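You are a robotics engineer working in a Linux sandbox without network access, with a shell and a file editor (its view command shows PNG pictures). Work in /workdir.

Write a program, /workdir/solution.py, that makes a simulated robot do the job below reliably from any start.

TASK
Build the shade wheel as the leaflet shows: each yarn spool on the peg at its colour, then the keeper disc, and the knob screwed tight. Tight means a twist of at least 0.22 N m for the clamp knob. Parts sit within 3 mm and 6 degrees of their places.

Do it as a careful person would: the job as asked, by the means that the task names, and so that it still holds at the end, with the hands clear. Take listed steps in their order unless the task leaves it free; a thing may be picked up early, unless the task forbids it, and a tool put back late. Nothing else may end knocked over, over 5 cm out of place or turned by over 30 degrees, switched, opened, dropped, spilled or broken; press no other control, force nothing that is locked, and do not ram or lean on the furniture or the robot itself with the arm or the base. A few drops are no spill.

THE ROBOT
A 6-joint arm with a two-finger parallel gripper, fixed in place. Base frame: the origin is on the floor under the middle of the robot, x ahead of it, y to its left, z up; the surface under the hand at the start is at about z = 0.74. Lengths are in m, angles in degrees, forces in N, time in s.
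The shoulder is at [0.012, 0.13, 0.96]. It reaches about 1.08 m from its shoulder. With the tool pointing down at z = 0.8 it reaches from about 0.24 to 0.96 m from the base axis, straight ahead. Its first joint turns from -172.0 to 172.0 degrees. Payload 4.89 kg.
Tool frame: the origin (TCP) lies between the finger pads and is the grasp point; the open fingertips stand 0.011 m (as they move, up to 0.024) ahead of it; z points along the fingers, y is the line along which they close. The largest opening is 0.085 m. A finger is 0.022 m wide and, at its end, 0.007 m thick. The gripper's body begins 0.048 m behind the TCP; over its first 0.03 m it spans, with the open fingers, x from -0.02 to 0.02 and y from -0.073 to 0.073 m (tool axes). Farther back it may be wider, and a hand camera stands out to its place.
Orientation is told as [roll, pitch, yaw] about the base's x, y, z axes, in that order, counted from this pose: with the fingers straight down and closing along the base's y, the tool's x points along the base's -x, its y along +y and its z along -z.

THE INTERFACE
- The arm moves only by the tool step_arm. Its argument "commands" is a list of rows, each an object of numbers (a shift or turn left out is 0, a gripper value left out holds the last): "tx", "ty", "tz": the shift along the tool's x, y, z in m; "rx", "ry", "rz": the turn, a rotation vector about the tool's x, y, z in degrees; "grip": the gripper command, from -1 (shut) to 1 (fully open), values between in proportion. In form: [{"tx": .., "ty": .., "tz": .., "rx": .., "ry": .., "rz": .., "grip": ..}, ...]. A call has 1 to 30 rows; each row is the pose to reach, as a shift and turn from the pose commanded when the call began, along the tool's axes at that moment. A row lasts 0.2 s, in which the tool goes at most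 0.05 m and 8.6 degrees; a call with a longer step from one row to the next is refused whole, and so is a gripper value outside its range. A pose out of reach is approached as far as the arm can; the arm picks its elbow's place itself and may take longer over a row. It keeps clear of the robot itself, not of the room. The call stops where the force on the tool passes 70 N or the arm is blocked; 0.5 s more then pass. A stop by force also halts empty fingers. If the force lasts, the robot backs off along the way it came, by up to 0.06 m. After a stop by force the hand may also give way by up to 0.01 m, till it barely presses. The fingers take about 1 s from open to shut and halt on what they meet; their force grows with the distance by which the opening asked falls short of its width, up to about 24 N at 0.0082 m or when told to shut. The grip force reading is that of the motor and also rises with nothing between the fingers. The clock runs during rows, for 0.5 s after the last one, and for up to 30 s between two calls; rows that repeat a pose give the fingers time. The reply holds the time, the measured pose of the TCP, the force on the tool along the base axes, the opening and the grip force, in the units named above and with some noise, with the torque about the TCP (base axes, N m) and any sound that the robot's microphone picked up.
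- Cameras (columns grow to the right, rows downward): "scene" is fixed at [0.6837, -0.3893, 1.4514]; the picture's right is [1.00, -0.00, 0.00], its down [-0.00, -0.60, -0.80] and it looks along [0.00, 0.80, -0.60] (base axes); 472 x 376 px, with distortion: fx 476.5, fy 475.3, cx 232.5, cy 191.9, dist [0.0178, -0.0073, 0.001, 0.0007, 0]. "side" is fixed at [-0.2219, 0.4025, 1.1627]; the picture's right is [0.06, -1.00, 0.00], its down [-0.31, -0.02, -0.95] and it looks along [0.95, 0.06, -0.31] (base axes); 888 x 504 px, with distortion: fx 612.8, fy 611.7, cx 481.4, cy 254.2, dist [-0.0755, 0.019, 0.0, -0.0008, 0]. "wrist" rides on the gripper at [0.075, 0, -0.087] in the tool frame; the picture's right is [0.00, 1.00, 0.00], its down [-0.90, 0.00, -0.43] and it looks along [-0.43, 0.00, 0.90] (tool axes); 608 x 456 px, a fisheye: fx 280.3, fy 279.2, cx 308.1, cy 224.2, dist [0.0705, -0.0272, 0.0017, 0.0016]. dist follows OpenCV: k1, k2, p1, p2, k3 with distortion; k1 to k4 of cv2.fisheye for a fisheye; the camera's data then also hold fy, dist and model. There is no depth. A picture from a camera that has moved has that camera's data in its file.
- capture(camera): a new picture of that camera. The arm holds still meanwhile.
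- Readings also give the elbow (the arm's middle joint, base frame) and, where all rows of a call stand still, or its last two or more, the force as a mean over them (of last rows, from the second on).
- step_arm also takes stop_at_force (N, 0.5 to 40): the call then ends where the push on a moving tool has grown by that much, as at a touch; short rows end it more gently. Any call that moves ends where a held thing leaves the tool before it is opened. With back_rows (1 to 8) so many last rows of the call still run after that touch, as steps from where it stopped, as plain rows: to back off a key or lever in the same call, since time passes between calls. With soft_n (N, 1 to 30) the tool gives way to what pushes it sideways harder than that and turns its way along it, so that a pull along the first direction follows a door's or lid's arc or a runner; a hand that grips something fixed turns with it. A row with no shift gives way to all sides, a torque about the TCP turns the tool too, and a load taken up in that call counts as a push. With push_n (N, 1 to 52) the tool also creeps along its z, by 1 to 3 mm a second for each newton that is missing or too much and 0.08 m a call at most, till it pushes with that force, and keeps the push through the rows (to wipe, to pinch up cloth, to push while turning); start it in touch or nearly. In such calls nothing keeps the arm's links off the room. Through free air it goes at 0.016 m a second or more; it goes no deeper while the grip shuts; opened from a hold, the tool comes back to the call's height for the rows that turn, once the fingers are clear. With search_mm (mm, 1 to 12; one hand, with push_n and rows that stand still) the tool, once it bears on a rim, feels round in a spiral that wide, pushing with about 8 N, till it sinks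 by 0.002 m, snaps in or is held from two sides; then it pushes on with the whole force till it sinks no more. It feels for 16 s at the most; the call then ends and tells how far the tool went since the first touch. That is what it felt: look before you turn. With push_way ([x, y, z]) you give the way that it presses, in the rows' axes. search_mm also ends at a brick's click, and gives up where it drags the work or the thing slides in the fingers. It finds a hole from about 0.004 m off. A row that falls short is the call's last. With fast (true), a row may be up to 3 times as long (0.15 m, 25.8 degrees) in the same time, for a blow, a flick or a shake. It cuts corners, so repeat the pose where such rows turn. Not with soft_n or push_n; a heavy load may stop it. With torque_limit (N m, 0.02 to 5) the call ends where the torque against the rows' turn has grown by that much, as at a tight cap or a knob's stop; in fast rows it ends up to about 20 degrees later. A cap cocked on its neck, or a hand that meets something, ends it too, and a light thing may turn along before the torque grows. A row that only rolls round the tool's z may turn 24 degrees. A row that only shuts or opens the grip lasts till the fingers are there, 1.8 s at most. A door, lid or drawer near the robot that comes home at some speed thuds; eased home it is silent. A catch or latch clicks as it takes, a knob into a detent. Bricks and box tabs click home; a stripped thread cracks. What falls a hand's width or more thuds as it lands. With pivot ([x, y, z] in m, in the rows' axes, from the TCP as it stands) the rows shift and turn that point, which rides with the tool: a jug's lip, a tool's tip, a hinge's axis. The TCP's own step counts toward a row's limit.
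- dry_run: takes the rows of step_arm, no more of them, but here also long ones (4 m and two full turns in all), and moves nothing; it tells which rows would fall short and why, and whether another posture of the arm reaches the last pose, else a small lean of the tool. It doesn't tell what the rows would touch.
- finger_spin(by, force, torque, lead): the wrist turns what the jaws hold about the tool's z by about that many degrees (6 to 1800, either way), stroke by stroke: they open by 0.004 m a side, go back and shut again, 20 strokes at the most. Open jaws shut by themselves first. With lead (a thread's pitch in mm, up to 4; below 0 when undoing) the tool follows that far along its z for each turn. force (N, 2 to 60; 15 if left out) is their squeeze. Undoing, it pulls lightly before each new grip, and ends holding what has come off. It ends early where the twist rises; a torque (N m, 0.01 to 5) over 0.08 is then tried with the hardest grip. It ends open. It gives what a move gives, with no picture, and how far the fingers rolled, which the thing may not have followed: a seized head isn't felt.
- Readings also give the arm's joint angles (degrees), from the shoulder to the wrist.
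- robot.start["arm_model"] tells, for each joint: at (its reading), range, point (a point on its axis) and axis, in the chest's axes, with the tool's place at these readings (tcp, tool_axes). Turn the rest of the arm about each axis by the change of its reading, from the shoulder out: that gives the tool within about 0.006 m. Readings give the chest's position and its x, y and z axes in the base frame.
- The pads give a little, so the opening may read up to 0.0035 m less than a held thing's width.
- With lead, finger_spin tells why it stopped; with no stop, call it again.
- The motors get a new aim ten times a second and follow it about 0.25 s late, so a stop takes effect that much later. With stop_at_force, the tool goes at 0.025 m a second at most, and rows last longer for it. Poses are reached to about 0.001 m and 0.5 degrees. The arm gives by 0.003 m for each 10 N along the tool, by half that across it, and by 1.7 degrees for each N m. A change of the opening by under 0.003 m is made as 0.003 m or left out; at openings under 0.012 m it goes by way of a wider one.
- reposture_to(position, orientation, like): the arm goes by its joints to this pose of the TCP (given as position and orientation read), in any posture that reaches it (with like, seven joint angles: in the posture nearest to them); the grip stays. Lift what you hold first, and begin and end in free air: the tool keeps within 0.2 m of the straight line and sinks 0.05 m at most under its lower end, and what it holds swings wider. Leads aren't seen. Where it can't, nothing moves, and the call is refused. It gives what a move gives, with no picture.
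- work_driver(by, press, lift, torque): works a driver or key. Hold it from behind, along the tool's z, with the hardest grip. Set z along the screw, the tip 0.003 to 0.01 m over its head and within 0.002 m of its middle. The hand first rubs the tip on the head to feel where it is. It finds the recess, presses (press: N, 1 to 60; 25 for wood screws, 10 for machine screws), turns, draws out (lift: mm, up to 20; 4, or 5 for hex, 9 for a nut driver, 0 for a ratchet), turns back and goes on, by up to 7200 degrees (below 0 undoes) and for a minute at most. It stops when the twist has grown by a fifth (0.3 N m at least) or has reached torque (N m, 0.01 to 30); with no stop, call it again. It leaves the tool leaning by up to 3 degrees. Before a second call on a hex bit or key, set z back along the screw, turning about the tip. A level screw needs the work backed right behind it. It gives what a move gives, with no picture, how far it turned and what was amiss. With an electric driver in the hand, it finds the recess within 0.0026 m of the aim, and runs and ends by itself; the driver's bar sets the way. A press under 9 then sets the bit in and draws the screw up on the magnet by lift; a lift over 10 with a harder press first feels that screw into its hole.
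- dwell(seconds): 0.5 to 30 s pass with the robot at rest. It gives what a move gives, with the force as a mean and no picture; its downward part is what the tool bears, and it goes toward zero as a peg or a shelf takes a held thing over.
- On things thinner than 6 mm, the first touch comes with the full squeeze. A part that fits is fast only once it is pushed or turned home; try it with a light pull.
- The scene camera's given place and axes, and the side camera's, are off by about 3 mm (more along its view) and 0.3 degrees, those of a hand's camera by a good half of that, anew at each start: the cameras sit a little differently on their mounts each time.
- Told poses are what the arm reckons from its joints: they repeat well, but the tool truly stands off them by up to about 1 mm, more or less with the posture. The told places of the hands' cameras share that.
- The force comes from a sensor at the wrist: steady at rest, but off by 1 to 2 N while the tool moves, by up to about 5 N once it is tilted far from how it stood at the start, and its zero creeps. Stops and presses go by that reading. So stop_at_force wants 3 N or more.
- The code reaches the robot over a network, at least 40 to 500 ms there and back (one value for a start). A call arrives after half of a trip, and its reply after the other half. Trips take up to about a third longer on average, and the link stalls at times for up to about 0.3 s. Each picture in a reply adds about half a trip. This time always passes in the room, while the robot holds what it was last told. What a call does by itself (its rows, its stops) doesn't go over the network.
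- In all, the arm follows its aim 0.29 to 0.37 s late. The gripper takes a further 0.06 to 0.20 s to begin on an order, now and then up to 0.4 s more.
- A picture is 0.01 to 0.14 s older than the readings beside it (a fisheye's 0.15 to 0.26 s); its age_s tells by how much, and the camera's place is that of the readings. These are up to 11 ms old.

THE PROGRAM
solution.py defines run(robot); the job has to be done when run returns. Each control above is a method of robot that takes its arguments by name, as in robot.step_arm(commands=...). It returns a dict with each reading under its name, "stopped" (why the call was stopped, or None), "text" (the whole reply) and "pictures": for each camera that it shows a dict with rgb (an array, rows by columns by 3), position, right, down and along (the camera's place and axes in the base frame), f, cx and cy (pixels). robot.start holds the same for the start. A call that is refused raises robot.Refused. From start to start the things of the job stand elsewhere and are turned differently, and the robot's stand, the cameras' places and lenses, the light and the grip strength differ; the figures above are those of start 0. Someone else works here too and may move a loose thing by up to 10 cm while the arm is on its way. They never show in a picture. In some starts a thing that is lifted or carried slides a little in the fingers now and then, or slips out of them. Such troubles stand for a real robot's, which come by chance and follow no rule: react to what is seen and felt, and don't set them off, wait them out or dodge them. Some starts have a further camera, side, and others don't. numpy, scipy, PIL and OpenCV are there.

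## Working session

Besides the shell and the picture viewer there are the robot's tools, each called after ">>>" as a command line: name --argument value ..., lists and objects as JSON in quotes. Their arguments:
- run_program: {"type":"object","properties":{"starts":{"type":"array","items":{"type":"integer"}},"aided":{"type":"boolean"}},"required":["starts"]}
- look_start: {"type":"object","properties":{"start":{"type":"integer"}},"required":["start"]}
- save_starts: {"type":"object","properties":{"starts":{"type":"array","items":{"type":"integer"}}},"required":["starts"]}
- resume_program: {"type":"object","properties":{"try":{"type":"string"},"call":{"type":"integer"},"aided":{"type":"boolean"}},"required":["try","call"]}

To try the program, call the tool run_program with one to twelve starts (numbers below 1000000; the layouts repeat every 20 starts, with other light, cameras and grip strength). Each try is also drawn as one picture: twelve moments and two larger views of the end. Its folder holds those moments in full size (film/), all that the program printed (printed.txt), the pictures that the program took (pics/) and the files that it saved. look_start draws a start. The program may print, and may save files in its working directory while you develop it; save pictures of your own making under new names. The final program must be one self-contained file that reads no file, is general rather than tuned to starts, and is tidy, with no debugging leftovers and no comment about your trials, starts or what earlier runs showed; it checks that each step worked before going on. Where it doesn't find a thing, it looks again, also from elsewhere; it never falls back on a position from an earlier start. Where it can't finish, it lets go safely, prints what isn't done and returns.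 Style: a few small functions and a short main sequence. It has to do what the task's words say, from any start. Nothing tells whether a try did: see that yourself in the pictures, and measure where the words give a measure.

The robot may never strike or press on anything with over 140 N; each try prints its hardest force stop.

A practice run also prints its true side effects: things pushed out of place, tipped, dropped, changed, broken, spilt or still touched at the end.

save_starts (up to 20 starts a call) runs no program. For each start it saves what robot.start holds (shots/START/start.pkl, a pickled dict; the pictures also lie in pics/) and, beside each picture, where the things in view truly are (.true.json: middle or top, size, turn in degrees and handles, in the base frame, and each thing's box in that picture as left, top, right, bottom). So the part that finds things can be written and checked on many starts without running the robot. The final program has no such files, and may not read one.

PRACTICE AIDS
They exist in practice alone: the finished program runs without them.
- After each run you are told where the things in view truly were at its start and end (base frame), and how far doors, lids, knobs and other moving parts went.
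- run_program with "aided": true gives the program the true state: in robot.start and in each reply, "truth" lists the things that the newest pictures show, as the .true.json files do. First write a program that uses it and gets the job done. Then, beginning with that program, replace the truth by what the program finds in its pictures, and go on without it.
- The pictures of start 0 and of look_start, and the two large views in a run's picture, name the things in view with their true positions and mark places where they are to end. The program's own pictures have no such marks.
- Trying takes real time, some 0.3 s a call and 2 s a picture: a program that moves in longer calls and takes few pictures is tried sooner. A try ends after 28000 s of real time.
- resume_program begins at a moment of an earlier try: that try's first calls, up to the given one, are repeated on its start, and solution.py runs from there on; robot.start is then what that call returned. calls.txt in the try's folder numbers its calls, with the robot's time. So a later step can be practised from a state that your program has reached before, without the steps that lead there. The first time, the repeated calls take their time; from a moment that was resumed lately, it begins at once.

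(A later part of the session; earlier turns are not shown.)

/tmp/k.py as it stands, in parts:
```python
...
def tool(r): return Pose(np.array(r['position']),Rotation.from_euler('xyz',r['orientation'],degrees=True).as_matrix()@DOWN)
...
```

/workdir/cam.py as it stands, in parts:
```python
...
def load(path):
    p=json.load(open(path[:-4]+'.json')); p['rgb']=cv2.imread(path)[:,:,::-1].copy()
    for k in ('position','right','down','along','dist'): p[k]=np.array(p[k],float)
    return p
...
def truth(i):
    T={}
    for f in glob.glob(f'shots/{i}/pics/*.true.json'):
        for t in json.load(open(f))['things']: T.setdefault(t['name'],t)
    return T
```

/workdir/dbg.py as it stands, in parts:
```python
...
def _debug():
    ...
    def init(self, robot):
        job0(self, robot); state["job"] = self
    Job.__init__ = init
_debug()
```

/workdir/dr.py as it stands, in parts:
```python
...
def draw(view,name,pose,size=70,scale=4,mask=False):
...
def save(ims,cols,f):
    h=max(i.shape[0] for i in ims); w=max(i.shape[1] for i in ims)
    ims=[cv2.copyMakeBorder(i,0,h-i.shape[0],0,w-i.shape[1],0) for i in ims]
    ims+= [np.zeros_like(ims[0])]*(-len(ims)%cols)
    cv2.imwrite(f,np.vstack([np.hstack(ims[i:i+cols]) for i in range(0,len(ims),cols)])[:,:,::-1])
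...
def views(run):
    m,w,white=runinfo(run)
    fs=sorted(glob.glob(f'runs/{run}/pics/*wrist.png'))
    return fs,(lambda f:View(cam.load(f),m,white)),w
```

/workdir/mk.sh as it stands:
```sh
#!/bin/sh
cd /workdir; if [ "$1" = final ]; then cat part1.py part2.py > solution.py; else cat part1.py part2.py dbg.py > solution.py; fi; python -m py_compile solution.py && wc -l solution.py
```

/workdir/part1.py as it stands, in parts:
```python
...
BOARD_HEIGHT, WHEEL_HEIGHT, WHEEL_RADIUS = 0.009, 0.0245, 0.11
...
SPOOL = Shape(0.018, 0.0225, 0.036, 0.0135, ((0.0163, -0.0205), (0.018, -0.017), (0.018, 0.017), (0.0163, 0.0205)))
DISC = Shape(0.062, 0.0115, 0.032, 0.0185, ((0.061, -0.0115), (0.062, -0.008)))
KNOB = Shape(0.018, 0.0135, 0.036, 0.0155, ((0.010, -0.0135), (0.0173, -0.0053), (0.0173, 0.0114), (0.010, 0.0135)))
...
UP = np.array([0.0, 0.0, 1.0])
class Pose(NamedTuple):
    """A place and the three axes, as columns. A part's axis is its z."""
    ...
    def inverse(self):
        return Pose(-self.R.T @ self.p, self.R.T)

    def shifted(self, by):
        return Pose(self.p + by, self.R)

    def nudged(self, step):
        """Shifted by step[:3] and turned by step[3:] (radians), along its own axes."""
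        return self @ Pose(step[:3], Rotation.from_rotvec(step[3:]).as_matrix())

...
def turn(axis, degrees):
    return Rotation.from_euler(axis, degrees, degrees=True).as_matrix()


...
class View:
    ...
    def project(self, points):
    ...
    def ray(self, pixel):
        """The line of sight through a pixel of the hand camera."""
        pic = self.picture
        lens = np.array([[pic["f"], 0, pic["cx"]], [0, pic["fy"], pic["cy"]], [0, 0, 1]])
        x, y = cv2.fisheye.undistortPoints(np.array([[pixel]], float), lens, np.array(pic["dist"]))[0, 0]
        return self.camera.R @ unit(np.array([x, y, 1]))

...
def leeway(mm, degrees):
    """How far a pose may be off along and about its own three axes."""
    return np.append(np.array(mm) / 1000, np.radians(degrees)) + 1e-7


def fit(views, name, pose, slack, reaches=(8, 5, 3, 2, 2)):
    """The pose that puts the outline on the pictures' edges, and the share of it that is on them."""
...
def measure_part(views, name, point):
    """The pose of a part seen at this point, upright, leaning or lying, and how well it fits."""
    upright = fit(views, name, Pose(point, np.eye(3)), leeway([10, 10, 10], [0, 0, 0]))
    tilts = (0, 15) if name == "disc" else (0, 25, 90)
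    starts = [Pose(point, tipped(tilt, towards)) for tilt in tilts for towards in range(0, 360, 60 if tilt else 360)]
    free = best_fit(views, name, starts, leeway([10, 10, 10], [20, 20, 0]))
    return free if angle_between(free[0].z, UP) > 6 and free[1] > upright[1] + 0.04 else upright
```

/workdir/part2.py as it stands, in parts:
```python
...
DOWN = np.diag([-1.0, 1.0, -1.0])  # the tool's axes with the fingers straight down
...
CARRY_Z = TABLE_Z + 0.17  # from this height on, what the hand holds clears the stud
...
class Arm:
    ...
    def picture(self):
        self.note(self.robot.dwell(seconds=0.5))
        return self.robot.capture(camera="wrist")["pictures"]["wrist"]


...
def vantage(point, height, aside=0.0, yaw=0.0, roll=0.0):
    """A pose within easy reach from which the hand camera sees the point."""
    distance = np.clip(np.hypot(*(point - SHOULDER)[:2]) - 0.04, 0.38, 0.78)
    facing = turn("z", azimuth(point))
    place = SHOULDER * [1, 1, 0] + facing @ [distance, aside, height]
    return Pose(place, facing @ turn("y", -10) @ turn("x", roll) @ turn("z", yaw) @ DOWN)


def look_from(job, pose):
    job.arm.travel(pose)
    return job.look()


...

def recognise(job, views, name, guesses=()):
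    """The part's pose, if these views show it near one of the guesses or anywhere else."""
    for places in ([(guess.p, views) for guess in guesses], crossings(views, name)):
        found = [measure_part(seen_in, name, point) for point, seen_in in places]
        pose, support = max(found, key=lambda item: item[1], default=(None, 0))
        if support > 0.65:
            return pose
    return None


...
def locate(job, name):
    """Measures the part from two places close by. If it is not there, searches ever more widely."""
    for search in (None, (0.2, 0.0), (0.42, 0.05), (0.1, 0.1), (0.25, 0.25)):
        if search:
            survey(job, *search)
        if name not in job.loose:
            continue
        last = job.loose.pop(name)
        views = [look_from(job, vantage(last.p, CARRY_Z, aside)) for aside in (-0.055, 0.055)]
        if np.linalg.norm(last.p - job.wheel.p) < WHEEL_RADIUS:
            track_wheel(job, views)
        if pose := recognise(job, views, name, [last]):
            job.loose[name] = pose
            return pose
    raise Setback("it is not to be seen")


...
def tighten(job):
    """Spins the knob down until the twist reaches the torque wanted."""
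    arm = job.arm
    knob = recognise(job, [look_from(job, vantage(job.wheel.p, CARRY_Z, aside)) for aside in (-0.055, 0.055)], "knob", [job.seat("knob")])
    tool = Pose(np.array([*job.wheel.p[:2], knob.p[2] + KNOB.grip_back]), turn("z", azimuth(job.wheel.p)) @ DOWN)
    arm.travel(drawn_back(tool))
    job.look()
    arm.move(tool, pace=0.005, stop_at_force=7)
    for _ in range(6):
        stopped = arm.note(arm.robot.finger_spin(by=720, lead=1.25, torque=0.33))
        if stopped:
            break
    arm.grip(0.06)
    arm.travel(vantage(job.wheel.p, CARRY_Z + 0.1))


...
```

```bash
cd /workdir && python - <<'E'
s=open('part1.py').read()
s=s.replace("0.032, 0.0185, ((0.061, -0.0115), (0.062, -0.008)))","0.032, 0.0195, ((0.062, -0.0065),))")
open('part1.py','w').write(s)
s=open('part2.py').read()
s=s.replace('''        found = [measure_part(seen_in, name, point) for point, seen_in in places]
''','''        found = [measure_part(seen_in, name, point) for point, seen_in in places if can_rest(job, point)]
''')
s=s.replace('''def recognise(job''','''def can_rest(job, point):
    """Whether a part could lie there, unlike its picture on the leaflet."""
    off = point - job.wheel.p
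    return off[2] + WHEEL_HEIGHT < 0.04 or np.hypot(*off[:2]) < WHEEL_RADIUS + 0.02


def recognise(job''')
s=s.replace("views = [look_from(job, vantage(last.p, CARRY_Z, aside)) for aside in (-0.055, 0.055)]","views = [look_from(job, vantage(last.p, max(CARRY_Z, last.p[2] + 0.125), aside)) for aside in (-0.055, 0.055)]")
s=s.replace("vantage(job.wheel.p, CARRY_Z, aside))","vantage(job.wheel.p, CARRY_Z + 0.07, aside))")
open('part2.py','w').write(s)
s=open('dbg.py').read()
s=s.replace('''        job0(self, robot); state["job"] = self
''','''        job0(self, robot); state["job"] = self
        arm = self.arm; state["cmd"] = arm.tool; lag = open("lag.txt", "w")
        class Proxy:
            def __getattr__(_, n):
                f = getattr(robot, n)
                if n not in ("step_arm", "dwell", "finger_spin"): return f
                def w(**k):
                    r = f(**k)
                    t = Pose(np.array(r["position"]), Rotation.from_euler("xyz", r["orientation"], degrees=True).as_matrix() @ DOWN)
                    if n == "step_arm":
                        row = k["commands"][-1]; v = np.array([row.get(q, 0) for q in ("tx", "ty", "tz", "rx", "ry", "rz")]); v[3:] = np.radians(v[3:])
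                        new = state["cmd"].nudged(v)
                        if r["stopped"] or "push_n" in k: new = new.shifted(UP * (t.p[2] - new.p[2]))
                        state["cmd"] = new
                    c = state["cmd"]
                    print(n, len(k.get("commands", ())), [q for q in k if q != "commands"], r["clock"], np.round((t.p - c.p) * 1e3, 1), Rotation.from_matrix(t.R @ c.R.T).as_rotvec(degrees=True).round(1), bool(r["stopped"]), file=lag, flush=True)
                    return r
                return w
        arm.robot = Proxy()
''')
open('dbg.py','w').write(s)
E
./mk.sh
```

```text
874 solution.py
```

>>> run_program --starts '[8]'

```text
start 8: the program ran to its end; ended at 950 s after 456 calls; force stops 0; side effects: none; picture: runs/009_start8/film.png
truly, at the start (base frame, m): wheel base middle [0.641, 0.402, 0.803], turned 45.0 degrees; red yarn spool middle [0.352, 0.372, 0.757], turned 131.0 degrees; orange yarn spool middle [0.713, 0.105, 0.771], turned -139.0 degrees; yellow yarn spool middle [0.506, 0.641, 0.771], turned 135.0 degrees; green yarn spool middle [0.622, 0.204, 0.771], turned 79.0 degrees; teal yarn spool middle [0.328, 0.439, 0.767], turned 171.0 degrees; blue yarn spool middle [0.576, 0.612, 0.771], turned 111.0 degrees; purple yarn spool middle [0.771, 0.224, 0.771], turned 62.0 degrees; pink yarn spool middle [0.381, 0.61, 0.771], turned -70.0 degrees; brown yarn spool middle [0.489, 0.537, 0.771], turned 72.0 degrees; keeper disc middle [0.909, 0.197, 0.76], turned 149.0 degrees; clamp knob middle [0.866, 0.332, 0.762], turned 48.0 degrees; yarn board middle [0.641, 0.379, 0.744], turned -45.0 degrees
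truly, at the end (base frame, m): wheel base middle [0.641, 0.402, 0.803], turned 45.0 degrees; red yarn spool middle [0.69, 0.352, 0.795], turned 86.0 degrees; orange yarn spool middle [0.711, 0.395, 0.795], turned -95.0 degrees; yellow yarn spool middle [0.698, 0.442, 0.795], turned -160.0 degrees; green yarn spool middle [0.658, 0.469, 0.795], turned 13.0 degrees; teal yarn spool middle [0.611, 0.466, 0.795], turned 107.0 degrees; blue yarn spool middle [0.577, 0.431, 0.795], turned 96.0 degrees; purple yarn spool middle [0.573, 0.384, 0.795], turned 116.0 degrees; pink yarn spool middle [0.6, 0.345, 0.795], turned -16.0 degrees; brown yarn spool middle [0.647, 0.332, 0.795], turned 27.0 degrees; keeper disc middle [0.641, 0.402, 0.83], turned 176.0 degrees; clamp knob middle [0.641, 0.402, 0.855], turned 41.0 degrees; yarn board middle [0.641, 0.379, 0.744], turned -45.0 degrees; shade wheel leaflet middle [0.831, 0.569, 0.873], turned -45.0 degrees
```

```bash
cd /workdir; grep -v "^      measure" runs/009_start8/debug.txt | sed 's/stopped in row.*changed.*/TOUCH/' | cut -c1-170 | sed -n '4,36p'; echo ...; tail -22 runs/009_start8/debug.txt | sed 's/stopped in row.*changed.*/TOUCH/' | cut -c1-200; sed -n 150,185p runs/009_start8/lag.txt
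```

```text
 find_leaflet -> P([762.5, 520.4, 743.5] t30.0@44 x@44.1) 
   survey -> None orangeP([714.0, 105.6, 770.6] t0.0@-68 x@-0.0) yellowP([506.4, 641.1, 772.3] t0.0@-78 x@0.0) greenP([621.8, 205.2, 771.1] t0.0@-60 x@0.0) blueP([576.9, 
   survey -> None orangeP([714.0, 105.9, 771.3] t0.0@83 x@0.0) yellowP([506.1, 641.1, 771.6] t0.0@-61 x@0.0) greenP([621.8, 205.2, 771.1] t0.0@-60 x@0.0) blueP([576.3, 61
   survey -> None orangeP([714.6, 104.9, 769.8] t0.0@-84 x@0.0) yellowP([506.9, 642.1, 771.4] t0.0@86 x@0.0) greenP([621.7, 204.7, 771.1] t0.0@-22 x@0.0) blueP([577.1, 61
  locate red -> P([352.6, 372.6, 757.2] t89.0@41 x@-104.2) 
    pregrasp [-0.1 -0.  -0.4] sup 0.90
    call 117.7 [0.3531, 0.3728, 0.7745] [-0.8, 0.9, 40.9] [0.4, 0.3, 0.9] [-0.03, 0.07, 0.01] 0.0504 0.1 None 
  pick red -> False 
  plan_rest -> P([463.2, 433.3, 785.0] t0.0@0 x@-90.0) 
  measure_hold -> None hold [-0.3  0.  17.2] tilt [-57.3  -0.1] sup 0.89
  plan_rest -> P([463.2, 433.3, 784.7] t1.2@-90 x@-89.9) 
    call 132.2 [0.4628, 0.4335, 0.7929] [0.1, 1.3, 90.0] [0.1, -0.2, 0.5] [0.03, 0.02, 0.0] 0.0349 45.2 None 
    call 134.5 [0.4631, 0.4338, 0.7835] [0.0, 1.2, 90.0] [0.3, 0.5, 0.7] [-0.04, 0.02, 0.02] 0.0349 44.8 TOUCH
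  locate red -> P([463.2, 432.7, 766.5] t89.3@90 x@74.8) 
    pregrasp [-0.4 -0.6 -0.4] sup 0.90
    call 158.7 [0.4621, 0.4414, 0.7753] [-0.1, 44.6, 90.1] [0.3, -2.6, 2.1] [0.42, 0.02, -0.01] 0.0508 0.0 None 
  pick red -> False 
  plan_rest -> P([463.2, 423.8, 781.5] t45.0@90 x@-90.0) 
  measure_hold -> None hold [-2.1  0.2 11.7] tilt [-42.1  -0.1] sup 0.55
  plan_rest -> P([463.4, 423.2, 778.4] t47.3@90 x@-89.9) 
    call 175.6 [0.4641, 0.4235, 0.786] [-0.2, -47.5, 90.1] [2.0, 2.2, -1.2] [-0.07, 0.18, 0.21] 0.0349 45.0 None 
    call 177.8 [0.4631, 0.4236, 0.7788] [-0.1, -47.0, 90.0] [1.7, 3.1, 0.4] [-0.17, 0.15, 0.16] 0.0349 44.5 TOUCH
  locate red -> P([463.1, 432.6, 771.3] t0.0@48 x@-0.0) 
    pregrasp [-0.3 -0.   0.5] sup 1.00
    call 200.9 [0.4633, 0.4324, 0.7852] [0.2, 0.0, 50.2] [0.2, 0.1, 0.4] [-0.02, 0.04, 0.01] 0.0496 0.0 None 
  pick red -> True 
   measure_hold -> None hold [-0.8  0.2 13.6] tilt [ 0.2 -0.1] sup 0.72
   track_wheel -> True P([640.7, 402.2, 774.0] t0.0@-175 x@-45.3) sup 0.86
    call 212.9 [0.6895, 0.3525, 0.852] [-0.5, 0.0, 14.4] [0.4, -0.1, 0.2] [0.01, 0.07, 0.02] 0.0351 44.6 None 
    call 219.1 [0.6893, 0.352, 0.8135] [0.0, -0.1, 14.9] [0.5, 0.3, 0.4] [-0.04, 0.08, 0.01] 0.0351 44.7 None 
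    call 221.0 [0.6894, 0.3518, 0.8094] [0.0, -0.1, 14.9] [-0.1, 0.2, 0.9] [-0.02, 0.02, 0.01] 0.0351 44.5 TOUCH
  slip_on -> None 
   track_wheel -> True P([640.6, 402.0, 774.0] t0.0@-145 x@-45.3) sup 0.86
...
  locate knob -> P([865.7, 332.6, 762.5] t0.0@-176 x@0.0) 
    pregrasp [-0.3  0.1  0.2] sup 0.98
    call 725.1 [0.8654, 0.3332, 0.7787] [-0.1, -0.2, 19.9] [0.6, -0.1, 0.3] [0.02, 0.09, 0.0] 0.0504 0.1 None 
  pick knob -> True 
   measure_hold -> None hold [ 0.2  0.  16.2] tilt [0.3 0. ] sup 0.81
   track_wheel -> True P([640.4, 402.0, 774.0] t0.0@-150 x@-45.3) sup 0.53
    call 735.2 [0.6404, 0.4022, 0.893] [0.0, 0.2, 34.7] [0.4, 0.1, 0.0] [0.0, 0.07, 0.0] 0.0351 44.4 None 
    call 739.3 [0.6406, 0.4022, 0.8791] [0.0, 0.4, 34.8] [0.5, -0.5, 0.9] [0.04, 0.1, 0.04] 0.0351 45.1 TOUCH
    call 740.5 [0.6406, 0.4022, 0.8791] [0.0, 0.3, 34.8] [-0.2, -0.8, 4.6] [0.03, 0.11, 0.04] 0.0351 45.1 None 
  slip_on -> None 
    call 745.1 [0.6405, 0.402, 0.8786] [-0.1, 0.5, -104.9] [-1.0, -0.7, 4.5] [0.0, 0.0, 0.04] 0.0351 44.9 None 
  start_thread -> None 
   track_wheel -> True P([640.6, 402.2, 774.0] t0.0@-151 x@-45.3) sup 0.56
      measure knob (P([640.5, 402.0, 862.5] t0.0@132 x@-0.0), 0.947)
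  locate knob -> P([640.5, 402.0, 862.5] t0.0@132 x@-0.0) 
 mount knob -> None 
      measure knob (P([640.4, 402.0, 862.6] t0.0@54 x@0.0), 0.886)
    call 773.1 [0.6408, 0.4018, 0.8779] [0.0, 0.0, 34.5] [0.3, 0.0, 0.5] [0.01, 0.05, 0.01] 0.0596 0.1 None 
    call 831.2 [0.64, 0.402, 0.8762] [-0.4, 0.0, 35.5] [0.5, -0.7, 0.6] [0.11, 0.09, -0.01] 0.0517 0.1 None 720.0
    call 890.1 [0.6404, 0.4021, 0.8751] [-0.3, 0.1, 35.5] [0.4, -0.5, 0.3] [0.09, 0.06, -0.01] 0.0517 0.1 None 720.0
    call 945.3 [0.6405, 0.4024, 0.874] [-0.7, 0.1, 21.1] [0.0, -0.2, 0.5] [0.04, 0.0, 0.01] 0.0512 0.1 the twist at the wrist rose to the torque asked for 594.0
 tighten -> None 
dwell 0 ['seconds'] 344.3 [ 0.1  0.2 -0.9] [ 0.1  0.1 -0. ] False
step_arm 3 [] 346.4 [ 0.5  0.4 -0.2] [ 0.1 -0.1 -0.3] False
dwell 0 ['seconds'] 347.7 [ 0.5  0.2 -0.3] [ 0.2 -0.  -0.2] False
step_arm 2 [] 349.8 [ 0.7  0.2 -0.5] [ 0.3 -0.  -0. ] False
step_arm 1 [] 351.3 [ 0.6  0.1 -0.7] [ 0.3 -0.  -0. ] False
step_arm 3 [] 352.9 [ 0.6  0.6 -0.5] [0.4 0.  0.2] False
dwell 0 ['seconds'] 354.2 [ 0.6  0.5 -0.5] [0.4 0.  0.2] False
step_arm 13 ['stop_at_force'] 358.3 [ 0.8  0.9 -0.5] [-0.   0.1 -0.1] False
step_arm 1 [] 360.1 [ 0.8  1.  -0.5] [-0.   0.1 -0.1] False
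step_arm 7 [] 362.5 [ 0.3  0.  -0.2] [-0.   0.1 -0.1] False
step_arm 9 [] 365.3 [ 0.4  0.7 -0.4] [0.2 0.1 0.1] False
dwell 0 ['seconds'] 366.6 [ 0.7  0.6 -0.3] [0.3 0.  0.1] False
step_arm 12 ['stop_at_force'] 370.6 [0.9 0.5 0. ] [ 0.4 -0.  -0.1] False
step_arm 1 [] 371.8 [1.  0.1 0.3] [ 0.4 -0.  -0.3] False
step_arm 20 ['stop_at_force'] 376.8 [ 0.6  0.5 -0.1] [ 0.2 -0.1 -0.2] False
step_arm 3 ['stop_at_force'] 378.5 [0.6 0.6 0. ] [ 0.2 -0.1 -0.2] True
step_arm 1 [] 380.1 [0.7 0.6 0. ] [ 0.2 -0.1 -0.2] False
step_arm 6 [] 382.3 [ 0.1 -0.  -0.4] [ 0.2 -0.1 -0.2] False
step_arm 1 [] 383.9 [ 0.2 -0.  -0.2] [ 0.2 -0.1 -0.2] False
step_arm 12 [] 387.3 [0.7 0.2 0.1] [ 0.  -0.2 -0.1] False
dwell 0 ['seconds'] 388.6 [ 0.7  0.2 -0. ] [ 0.  -0.2 -0.1] False
step_arm 3 [] 390.7 [ 0.9  0.4 -0.5] [ 0.1 -0.1 -0. ] False
dwell 0 ['seconds'] 392.0 [ 0.8  0.5 -0.3] [ 0.1 -0.1 -0. ] False
step_arm 1 [] 394.0 [ 0.8  0.5 -0.3] [ 0.1 -0.1 -0. ] False
step_arm 7 [] 396.6 [ 0.6  0.4 -0.5] [ 0.1 -0.1 -0.1] False
dwell 0 ['seconds'] 397.9 [ 0.6  0.4 -0.5] [ 0.1 -0.1 -0.1] False
step_arm 3 [] 400.1 [ 0.4  0.7 -0.2] [ 0.1 -0.2 -0.2] False
dwell 0 ['seconds'] 401.4 [ 0.5  0.7 -0.2] [ 0.2 -0.2 -0.2] False
step_arm 2 [] 403.6 [ 0.2  0.2 -0.3] [ 0.   0.  -0.1] False
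step_arm 1 [] 405.2 [ 0.1  0.1 -0.2] [-0.  -0.1 -0.2] False
step_arm 4 [] 407.0 [ 1.3  0.2 -0.5] [ 0.1  0.  -0. ] False
dwell 0 ['seconds'] 408.3 [ 1.1  0.2 -0.6] [ 0.1  0.  -0. ] False
step_arm 13 ['stop_at_force'] 412.4 [0.9 0.5 0.1] [0.2 0.1 0.1] False
step_arm 1 [] 414.2 [0.9 0.4 0.1] [0.2 0.1 0.1] False
step_arm 7 [] 416.6 [ 0.8  0.  -0.6] [0.2 0.1 0.1] False
step_arm 11 [] 419.9 [ 0.7  0.3 -0.7] [ 0.3 -0.1 -0. ] False
```

View /workdir/runs/009_start8/film.png

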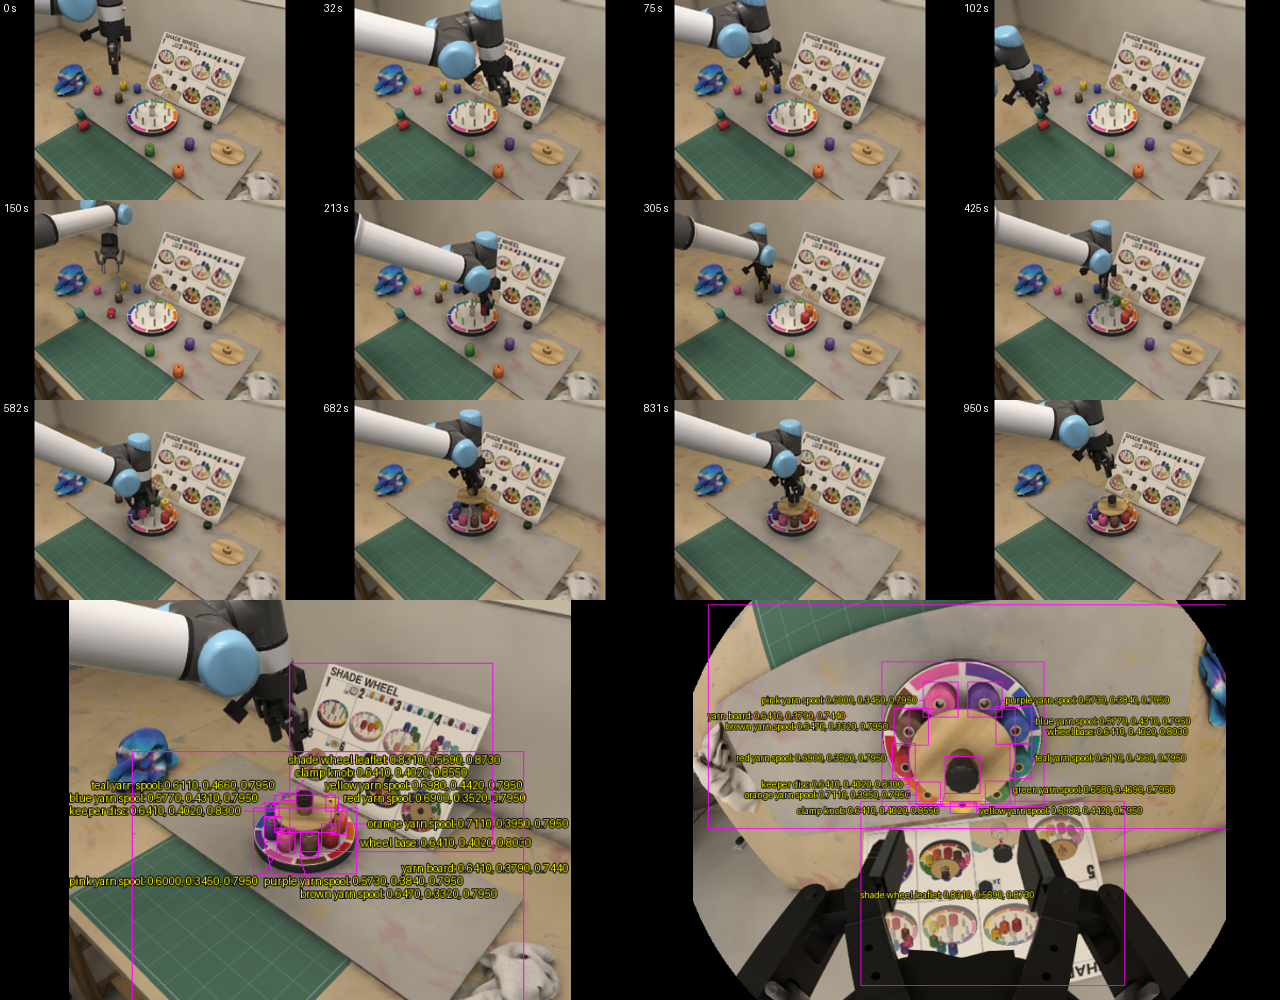

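```bash
cd /workdir && ls -l --time-style=full-iso runs/009_start8/ runs/009_start8/pics/000_scene.png | cut -c25-; ls -l --time-style=full-iso solution.py; grep capture runs/009_start8/calls.txt | awk '$2>120 && $2<180'; python - <<'E'
from dr import *
fs,V,w=views('009_start8')
for i,f in enumerate(fs[5:30],5): print(i,f[-14:],cam.load(f)['position'].round(3),end=' | ')
E
```

```text
 242608 1970-01-01 00:00:00.000000000 +0000 runs/009_start8/pics/000_scene.png



    9040 1970-01-01 00:00:00.000000000 +0000 calls.txt
   18359 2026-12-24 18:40:51.099739953 +0000 debug.txt
    4096 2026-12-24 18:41:38.365668455 +0000 film
 1420198 1970-01-01 00:00:00.000000000 +0000 film.png
   22604 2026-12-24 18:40:51.099739953 +0000 lag.txt
   12288 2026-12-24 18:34:31.476295696 +0000 pics
       0 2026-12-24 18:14:55.991735594 +0000 printed.txt
   40909 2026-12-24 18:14:55.427129710 +0000 solution.py
-rw-r--r-- 1 agent agent 40909 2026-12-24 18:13:52.477598191 +0000 solution.py
70 126.0 s capture
79 142.3 s capture
82 145.7 s capture
87 154.7 s capture
93 168.7 s capture
5 /020_wrist.png [0.463 0.442 1.002] | 6 /024_wrist.png [0.631 0.195 1.074] | 7 /028_wrist.png [0.533 0.329 1.073] | 8 /031_wrist.png [0.444 0.465 1.073] | 9 /036_wrist.png [0.632 0.195 1.073] | 10 /040_wrist.png [0.534 0.33  1.073] | 11 /044_wrist.png [0.443 0.466 1.074] | 12 /048_wrist.png [0.711 0.023 1.071] | 13 /052_wrist.png [0.493 0.3   1.074] | 14 /055_wrist.png [0.309 0.599 1.074] | 15 /060_wrist.png [0.498 0.208 1.076] | 16 /063_wrist.png [0.452 0.271 1.074] | 17 /067_wrist.png [0.408 0.337 1.074] | 18 /071_wrist.png [0.316 0.238 0.983] | 19 /074_wrist.png [0.229 0.306 0.984] | 20 /080_wrist.png [0.297 0.326 0.929] | 21 /088_wrist.png [0.463 0.358 0.998] | 22 /099_wrist.png [0.416 0.302 0.984] | 23 /102_wrist.png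 [0.335 0.376 0.984] | 24 /108_wrist.png [0.463 0.495 0.938] | 25 /116_wrist.png [0.462 0.181 0.919] | 26 /126_wrist.png [0.415 0.301 0.983] | 27 /130_wrist.png [0.334 0.376 0.983] | 28 /135_wrist.png [0.414 0.376 0.938] | 29 /142_wrist.png [0.617 0.333 0.998] | 
```

```bash
cd /workdir; python - <<'E'
from dr import *
exec(open('part2.py').read())
fs,V,w=views('009_start8')
ims=[V(fs[i]).picture['rgb'] for i in (7,8)]
def toolof(v):
    pic=v.picture; C=Pose(np.array(pic['position']),np.column_stack([pic[k] for k in('right','down','along')]))
    a=np.arcsin(0.43); rel=Pose(np.array([.075,0,-.087]),np.array([[0,1,0],[-np.cos(a),0,-np.sin(a)],[-np.sin(a),0,np.cos(a)]]).T)
    return C@rel.inverse()
for i,t in ((21,90),(25,45)):
    v=V(fs[i]); tool=toolof(v); best=[]
    for tt in (t,-t):
        hold=Pose(.0135*UP,DOWN@turn('y',tt))
        p,s=fit([v],'red',tool@hold,leeway([4,.5,4],[.5,5,0])); best.append((s,p)); print(i,tt,s,(tool.inverse()@p).p,(tool.inverse()@p).z)
    ims.append(draw(v,'red',max(best,key=lambda x:x[0])[1],114,2))
save(ims,2,'v/a.png')
E
```

```text
21 90 0.8783783783783784 [-1.69861202e-04  9.52333220e-05  1.84195378e-02] [-0.99987831 -0.00161021 -0.01608305]
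21 -90 0.8513513513513513 [-1.69560832e-04  9.78392204e-05  1.84154803e-02] [0.99989035 0.00176201 0.01530067]
25 45 0.5666666666666667 [-0.00173236  0.00010215  0.01278368] [-0.73621138 -0.00177377 -0.67687769]
25 -45 0.10810810810810811 [0.00026191 0.00016305 0.01600723] [ 7.19823516e-01  6.40939265e-04 -6.94287204e-01]
```

View /workdir/v/a.png

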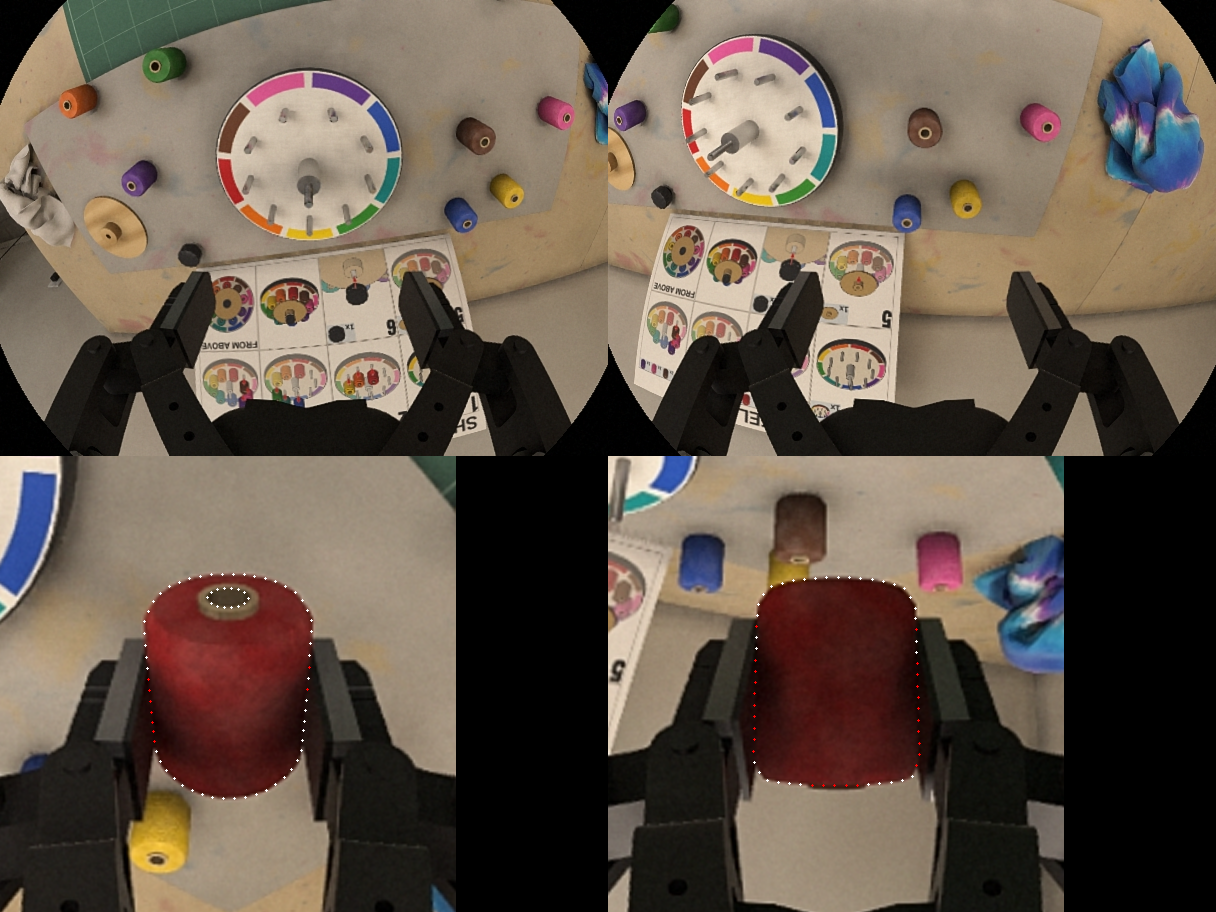

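```bash
cd /workdir && cat > solution.py <<'E'
def run(robot):
    c=robot.capture(camera='wrist')
    for t in c['truth']:
        if 'red' in t['name']: print(t)
E
sed -n 104,112p runs/009_start8/calls.txt; python - <<'E'
from cam import truth
for i,n in ((8,'red'),(6,'yellow'),(7,'green'),(17,'teal'),(12,'yellow')): print(i,truth(i)[n+' yarn spool'])
E
```

```text
104 190.4 s dwell
105 190.7 s capture
106 192.5 s step_arm
107 193.7 s step_arm
108 195.5 s step_arm
109 196.8 s dwell
110 197.1 s capture
111 200.9 s step_arm
112 202.7 s step_arm
8 {'name': 'red yarn spool', 'centre': [0.352, 0.372, 0.757], 'size': [0.036, 0.036, 0.045], 'yaw': 131.0, 'tilt': 90, 'foot_top_z': [0.732, 0.783], 'box': [337, 13, 377, 52]}
6 {'name': 'yellow yarn spool', 'centre': [0.535, 0.769, 0.757], 'size': [0.036, 0.036, 0.045], 'yaw': -53.0, 'tilt': 90, 'foot_top_z': [0.735, 0.779], 'box': [376, 351, 398, 372]}
7 {'name': 'green yarn spool', 'centre': [0.54, 0.192, 0.757], 'size': [0.036, 0.036, 0.045], 'yaw': -44.0, 'tilt': 90, 'foot_top_z': [0.735, 0.779], 'box': [179, 357, 197, 373]}
17 {'name': 'teal yarn spool', 'centre': [0.329, 0.469, 0.757], 'size': [0.036, 0.036, 0.045], 'yaw': -42.0, 'tilt': 90, 'foot_top_z': [0.735, 0.779], 'box': [318, 36, 355, 70]}
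12 {'name': 'yellow yarn spool', 'centre': [0.556, 0.819, 0.757], 'size': [0.036, 0.036, 0.045], 'yaw': 143.0, 'tilt': 90, 'foot_top_z': [0.735, 0.779], 'box': [379, 359, 403, 381]}
```

>>> resume_program --try "009_start8" --call 108 --aided true

```text
start 8: the program ran to its end; ended at 196 s after 1 calls; force stops 0; side effects: none; picture: runs/010_start8/film.png
truly, at the start (base frame, m): wheel base middle [0.641, 0.402, 0.803], turned 45.0 degrees; red yarn spool middle [0.352, 0.372, 0.757], turned 131.0 degrees; orange yarn spool middle [0.713, 0.105, 0.771], turned -139.0 degrees; yellow yarn spool middle [0.506, 0.641, 0.771], turned 135.0 degrees; green yarn spool middle [0.622, 0.204, 0.771], turned 79.0 degrees; teal yarn spool middle [0.328, 0.439, 0.767], turned 171.0 degrees; blue yarn spool middle [0.576, 0.612, 0.771], turned 111.0 degrees; purple yarn spool middle [0.771, 0.224, 0.771], turned 62.0 degrees; pink yarn spool middle [0.381, 0.61, 0.771], turned -70.0 degrees; brown yarn spool middle [0.489, 0.537, 0.771], turned 72.0 degrees; keeper disc middle [0.909, 0.197, 0.76], turned 149.0 degrees; clamp knob middle [0.866, 0.332, 0.762], turned 48.0 degrees; yarn board middle [0.641, 0.379, 0.744], turned -45.0 degrees
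truly, at the end (base frame, m): wheel base middle [0.641, 0.402, 0.803], turned 45.0 degrees; red yarn spool middle [0.463, 0.432, 0.771], turned 135.0 degrees; orange yarn spool middle [0.713, 0.105, 0.771], turned -139.0 degrees; yellow yarn spool middle [0.506, 0.641, 0.771], turned 135.0 degrees; green yarn spool middle [0.622, 0.204, 0.771], turned 79.0 degrees; teal yarn spool middle [0.328, 0.439, 0.767], turned 171.0 degrees; blue yarn spool middle [0.576, 0.612, 0.771], turned 111.0 degrees; purple yarn spool middle [0.771, 0.224, 0.771], turned 62.0 degrees; pink yarn spool middle [0.381, 0.61, 0.771], turned -70.0 degrees; brown yarn spool middle [0.489, 0.537, 0.771], turned 72.0 degrees; keeper disc middle [0.909, 0.197, 0.76], turned 149.0 degrees; clamp knob middle [0.866, 0.332, 0.762], turned 48.0 degrees; yarn board middle [0.641, 0.379, 0.744], turned -45.0 degrees; tie-dyed t-shirt middle [0.234, 0.724, 0.772], its own corners (two of the hem, then the upper outer ends) [[0.174, 0.777, 0.741], [0.231, 0.732, 0.741], [0.199, 0.62, 0.741], [0.249, 0.817, 0.741]], the middle of its top edge [0.277, 0.649, 0.745], 21% lying open; shade wheel leaflet middle [0.831, 0.569, 0.873], turned -45.0 degrees
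{'name': 'red yarn spool', 'centre': [0.463, 0.432, 0.771], 'size': [0.036, 0.036, 0.045], 'yaw': 135.0, 'tilt': 180, 'foot_top_z': [0.749, 0.794]}
```

```bash
cd /workdir && python - <<'E'
from dr import *
fs,V,w=views('009_start8'); fs1,V1,w1=views('008_start1')
def crop(v,p,size,scale):
    c=v.project(np.array(p)); M=np.array([[scale,0,(size-c[0])*scale],[0,scale,(size-c[1])*scale]])
    o=cv2.warpAffine(v.picture['rgb'],M,(2*size*scale,2*size*scale),flags=cv2.INTER_CUBIC)
    return (255*(o/255)**0.65).astype(np.uint8)
ims=[]
for i in (27,28): ims.append(crop(V(fs[i]),(.4631,.4326,.7715),*((33,6) if i==27 else (50,4))))
v=V(fs[29]); ims.append(crop(v,v.camera.p+v.ray((308,300))*.1,66,3))
v=V(fs[25]); ims.append(crop(v,v.camera.p+v.ray((308,295))*.1,66,3))
for i in (10,11): ims.append(crop(V1(fs1[i]),(.3361,.4848,.7715),*((33,6) if i==10 else (50,4))))
v=V1(fs1[12]); ims.append(crop(v,v.camera.p+v.ray((308,300))*.1,66,3))
v=V(fs[21]); ims.append(crop(v,v.camera.p+v.ray((308,290))*.1,66,3))
save(ims,4,'v/a.png')
E
```

```text
(no output)
```

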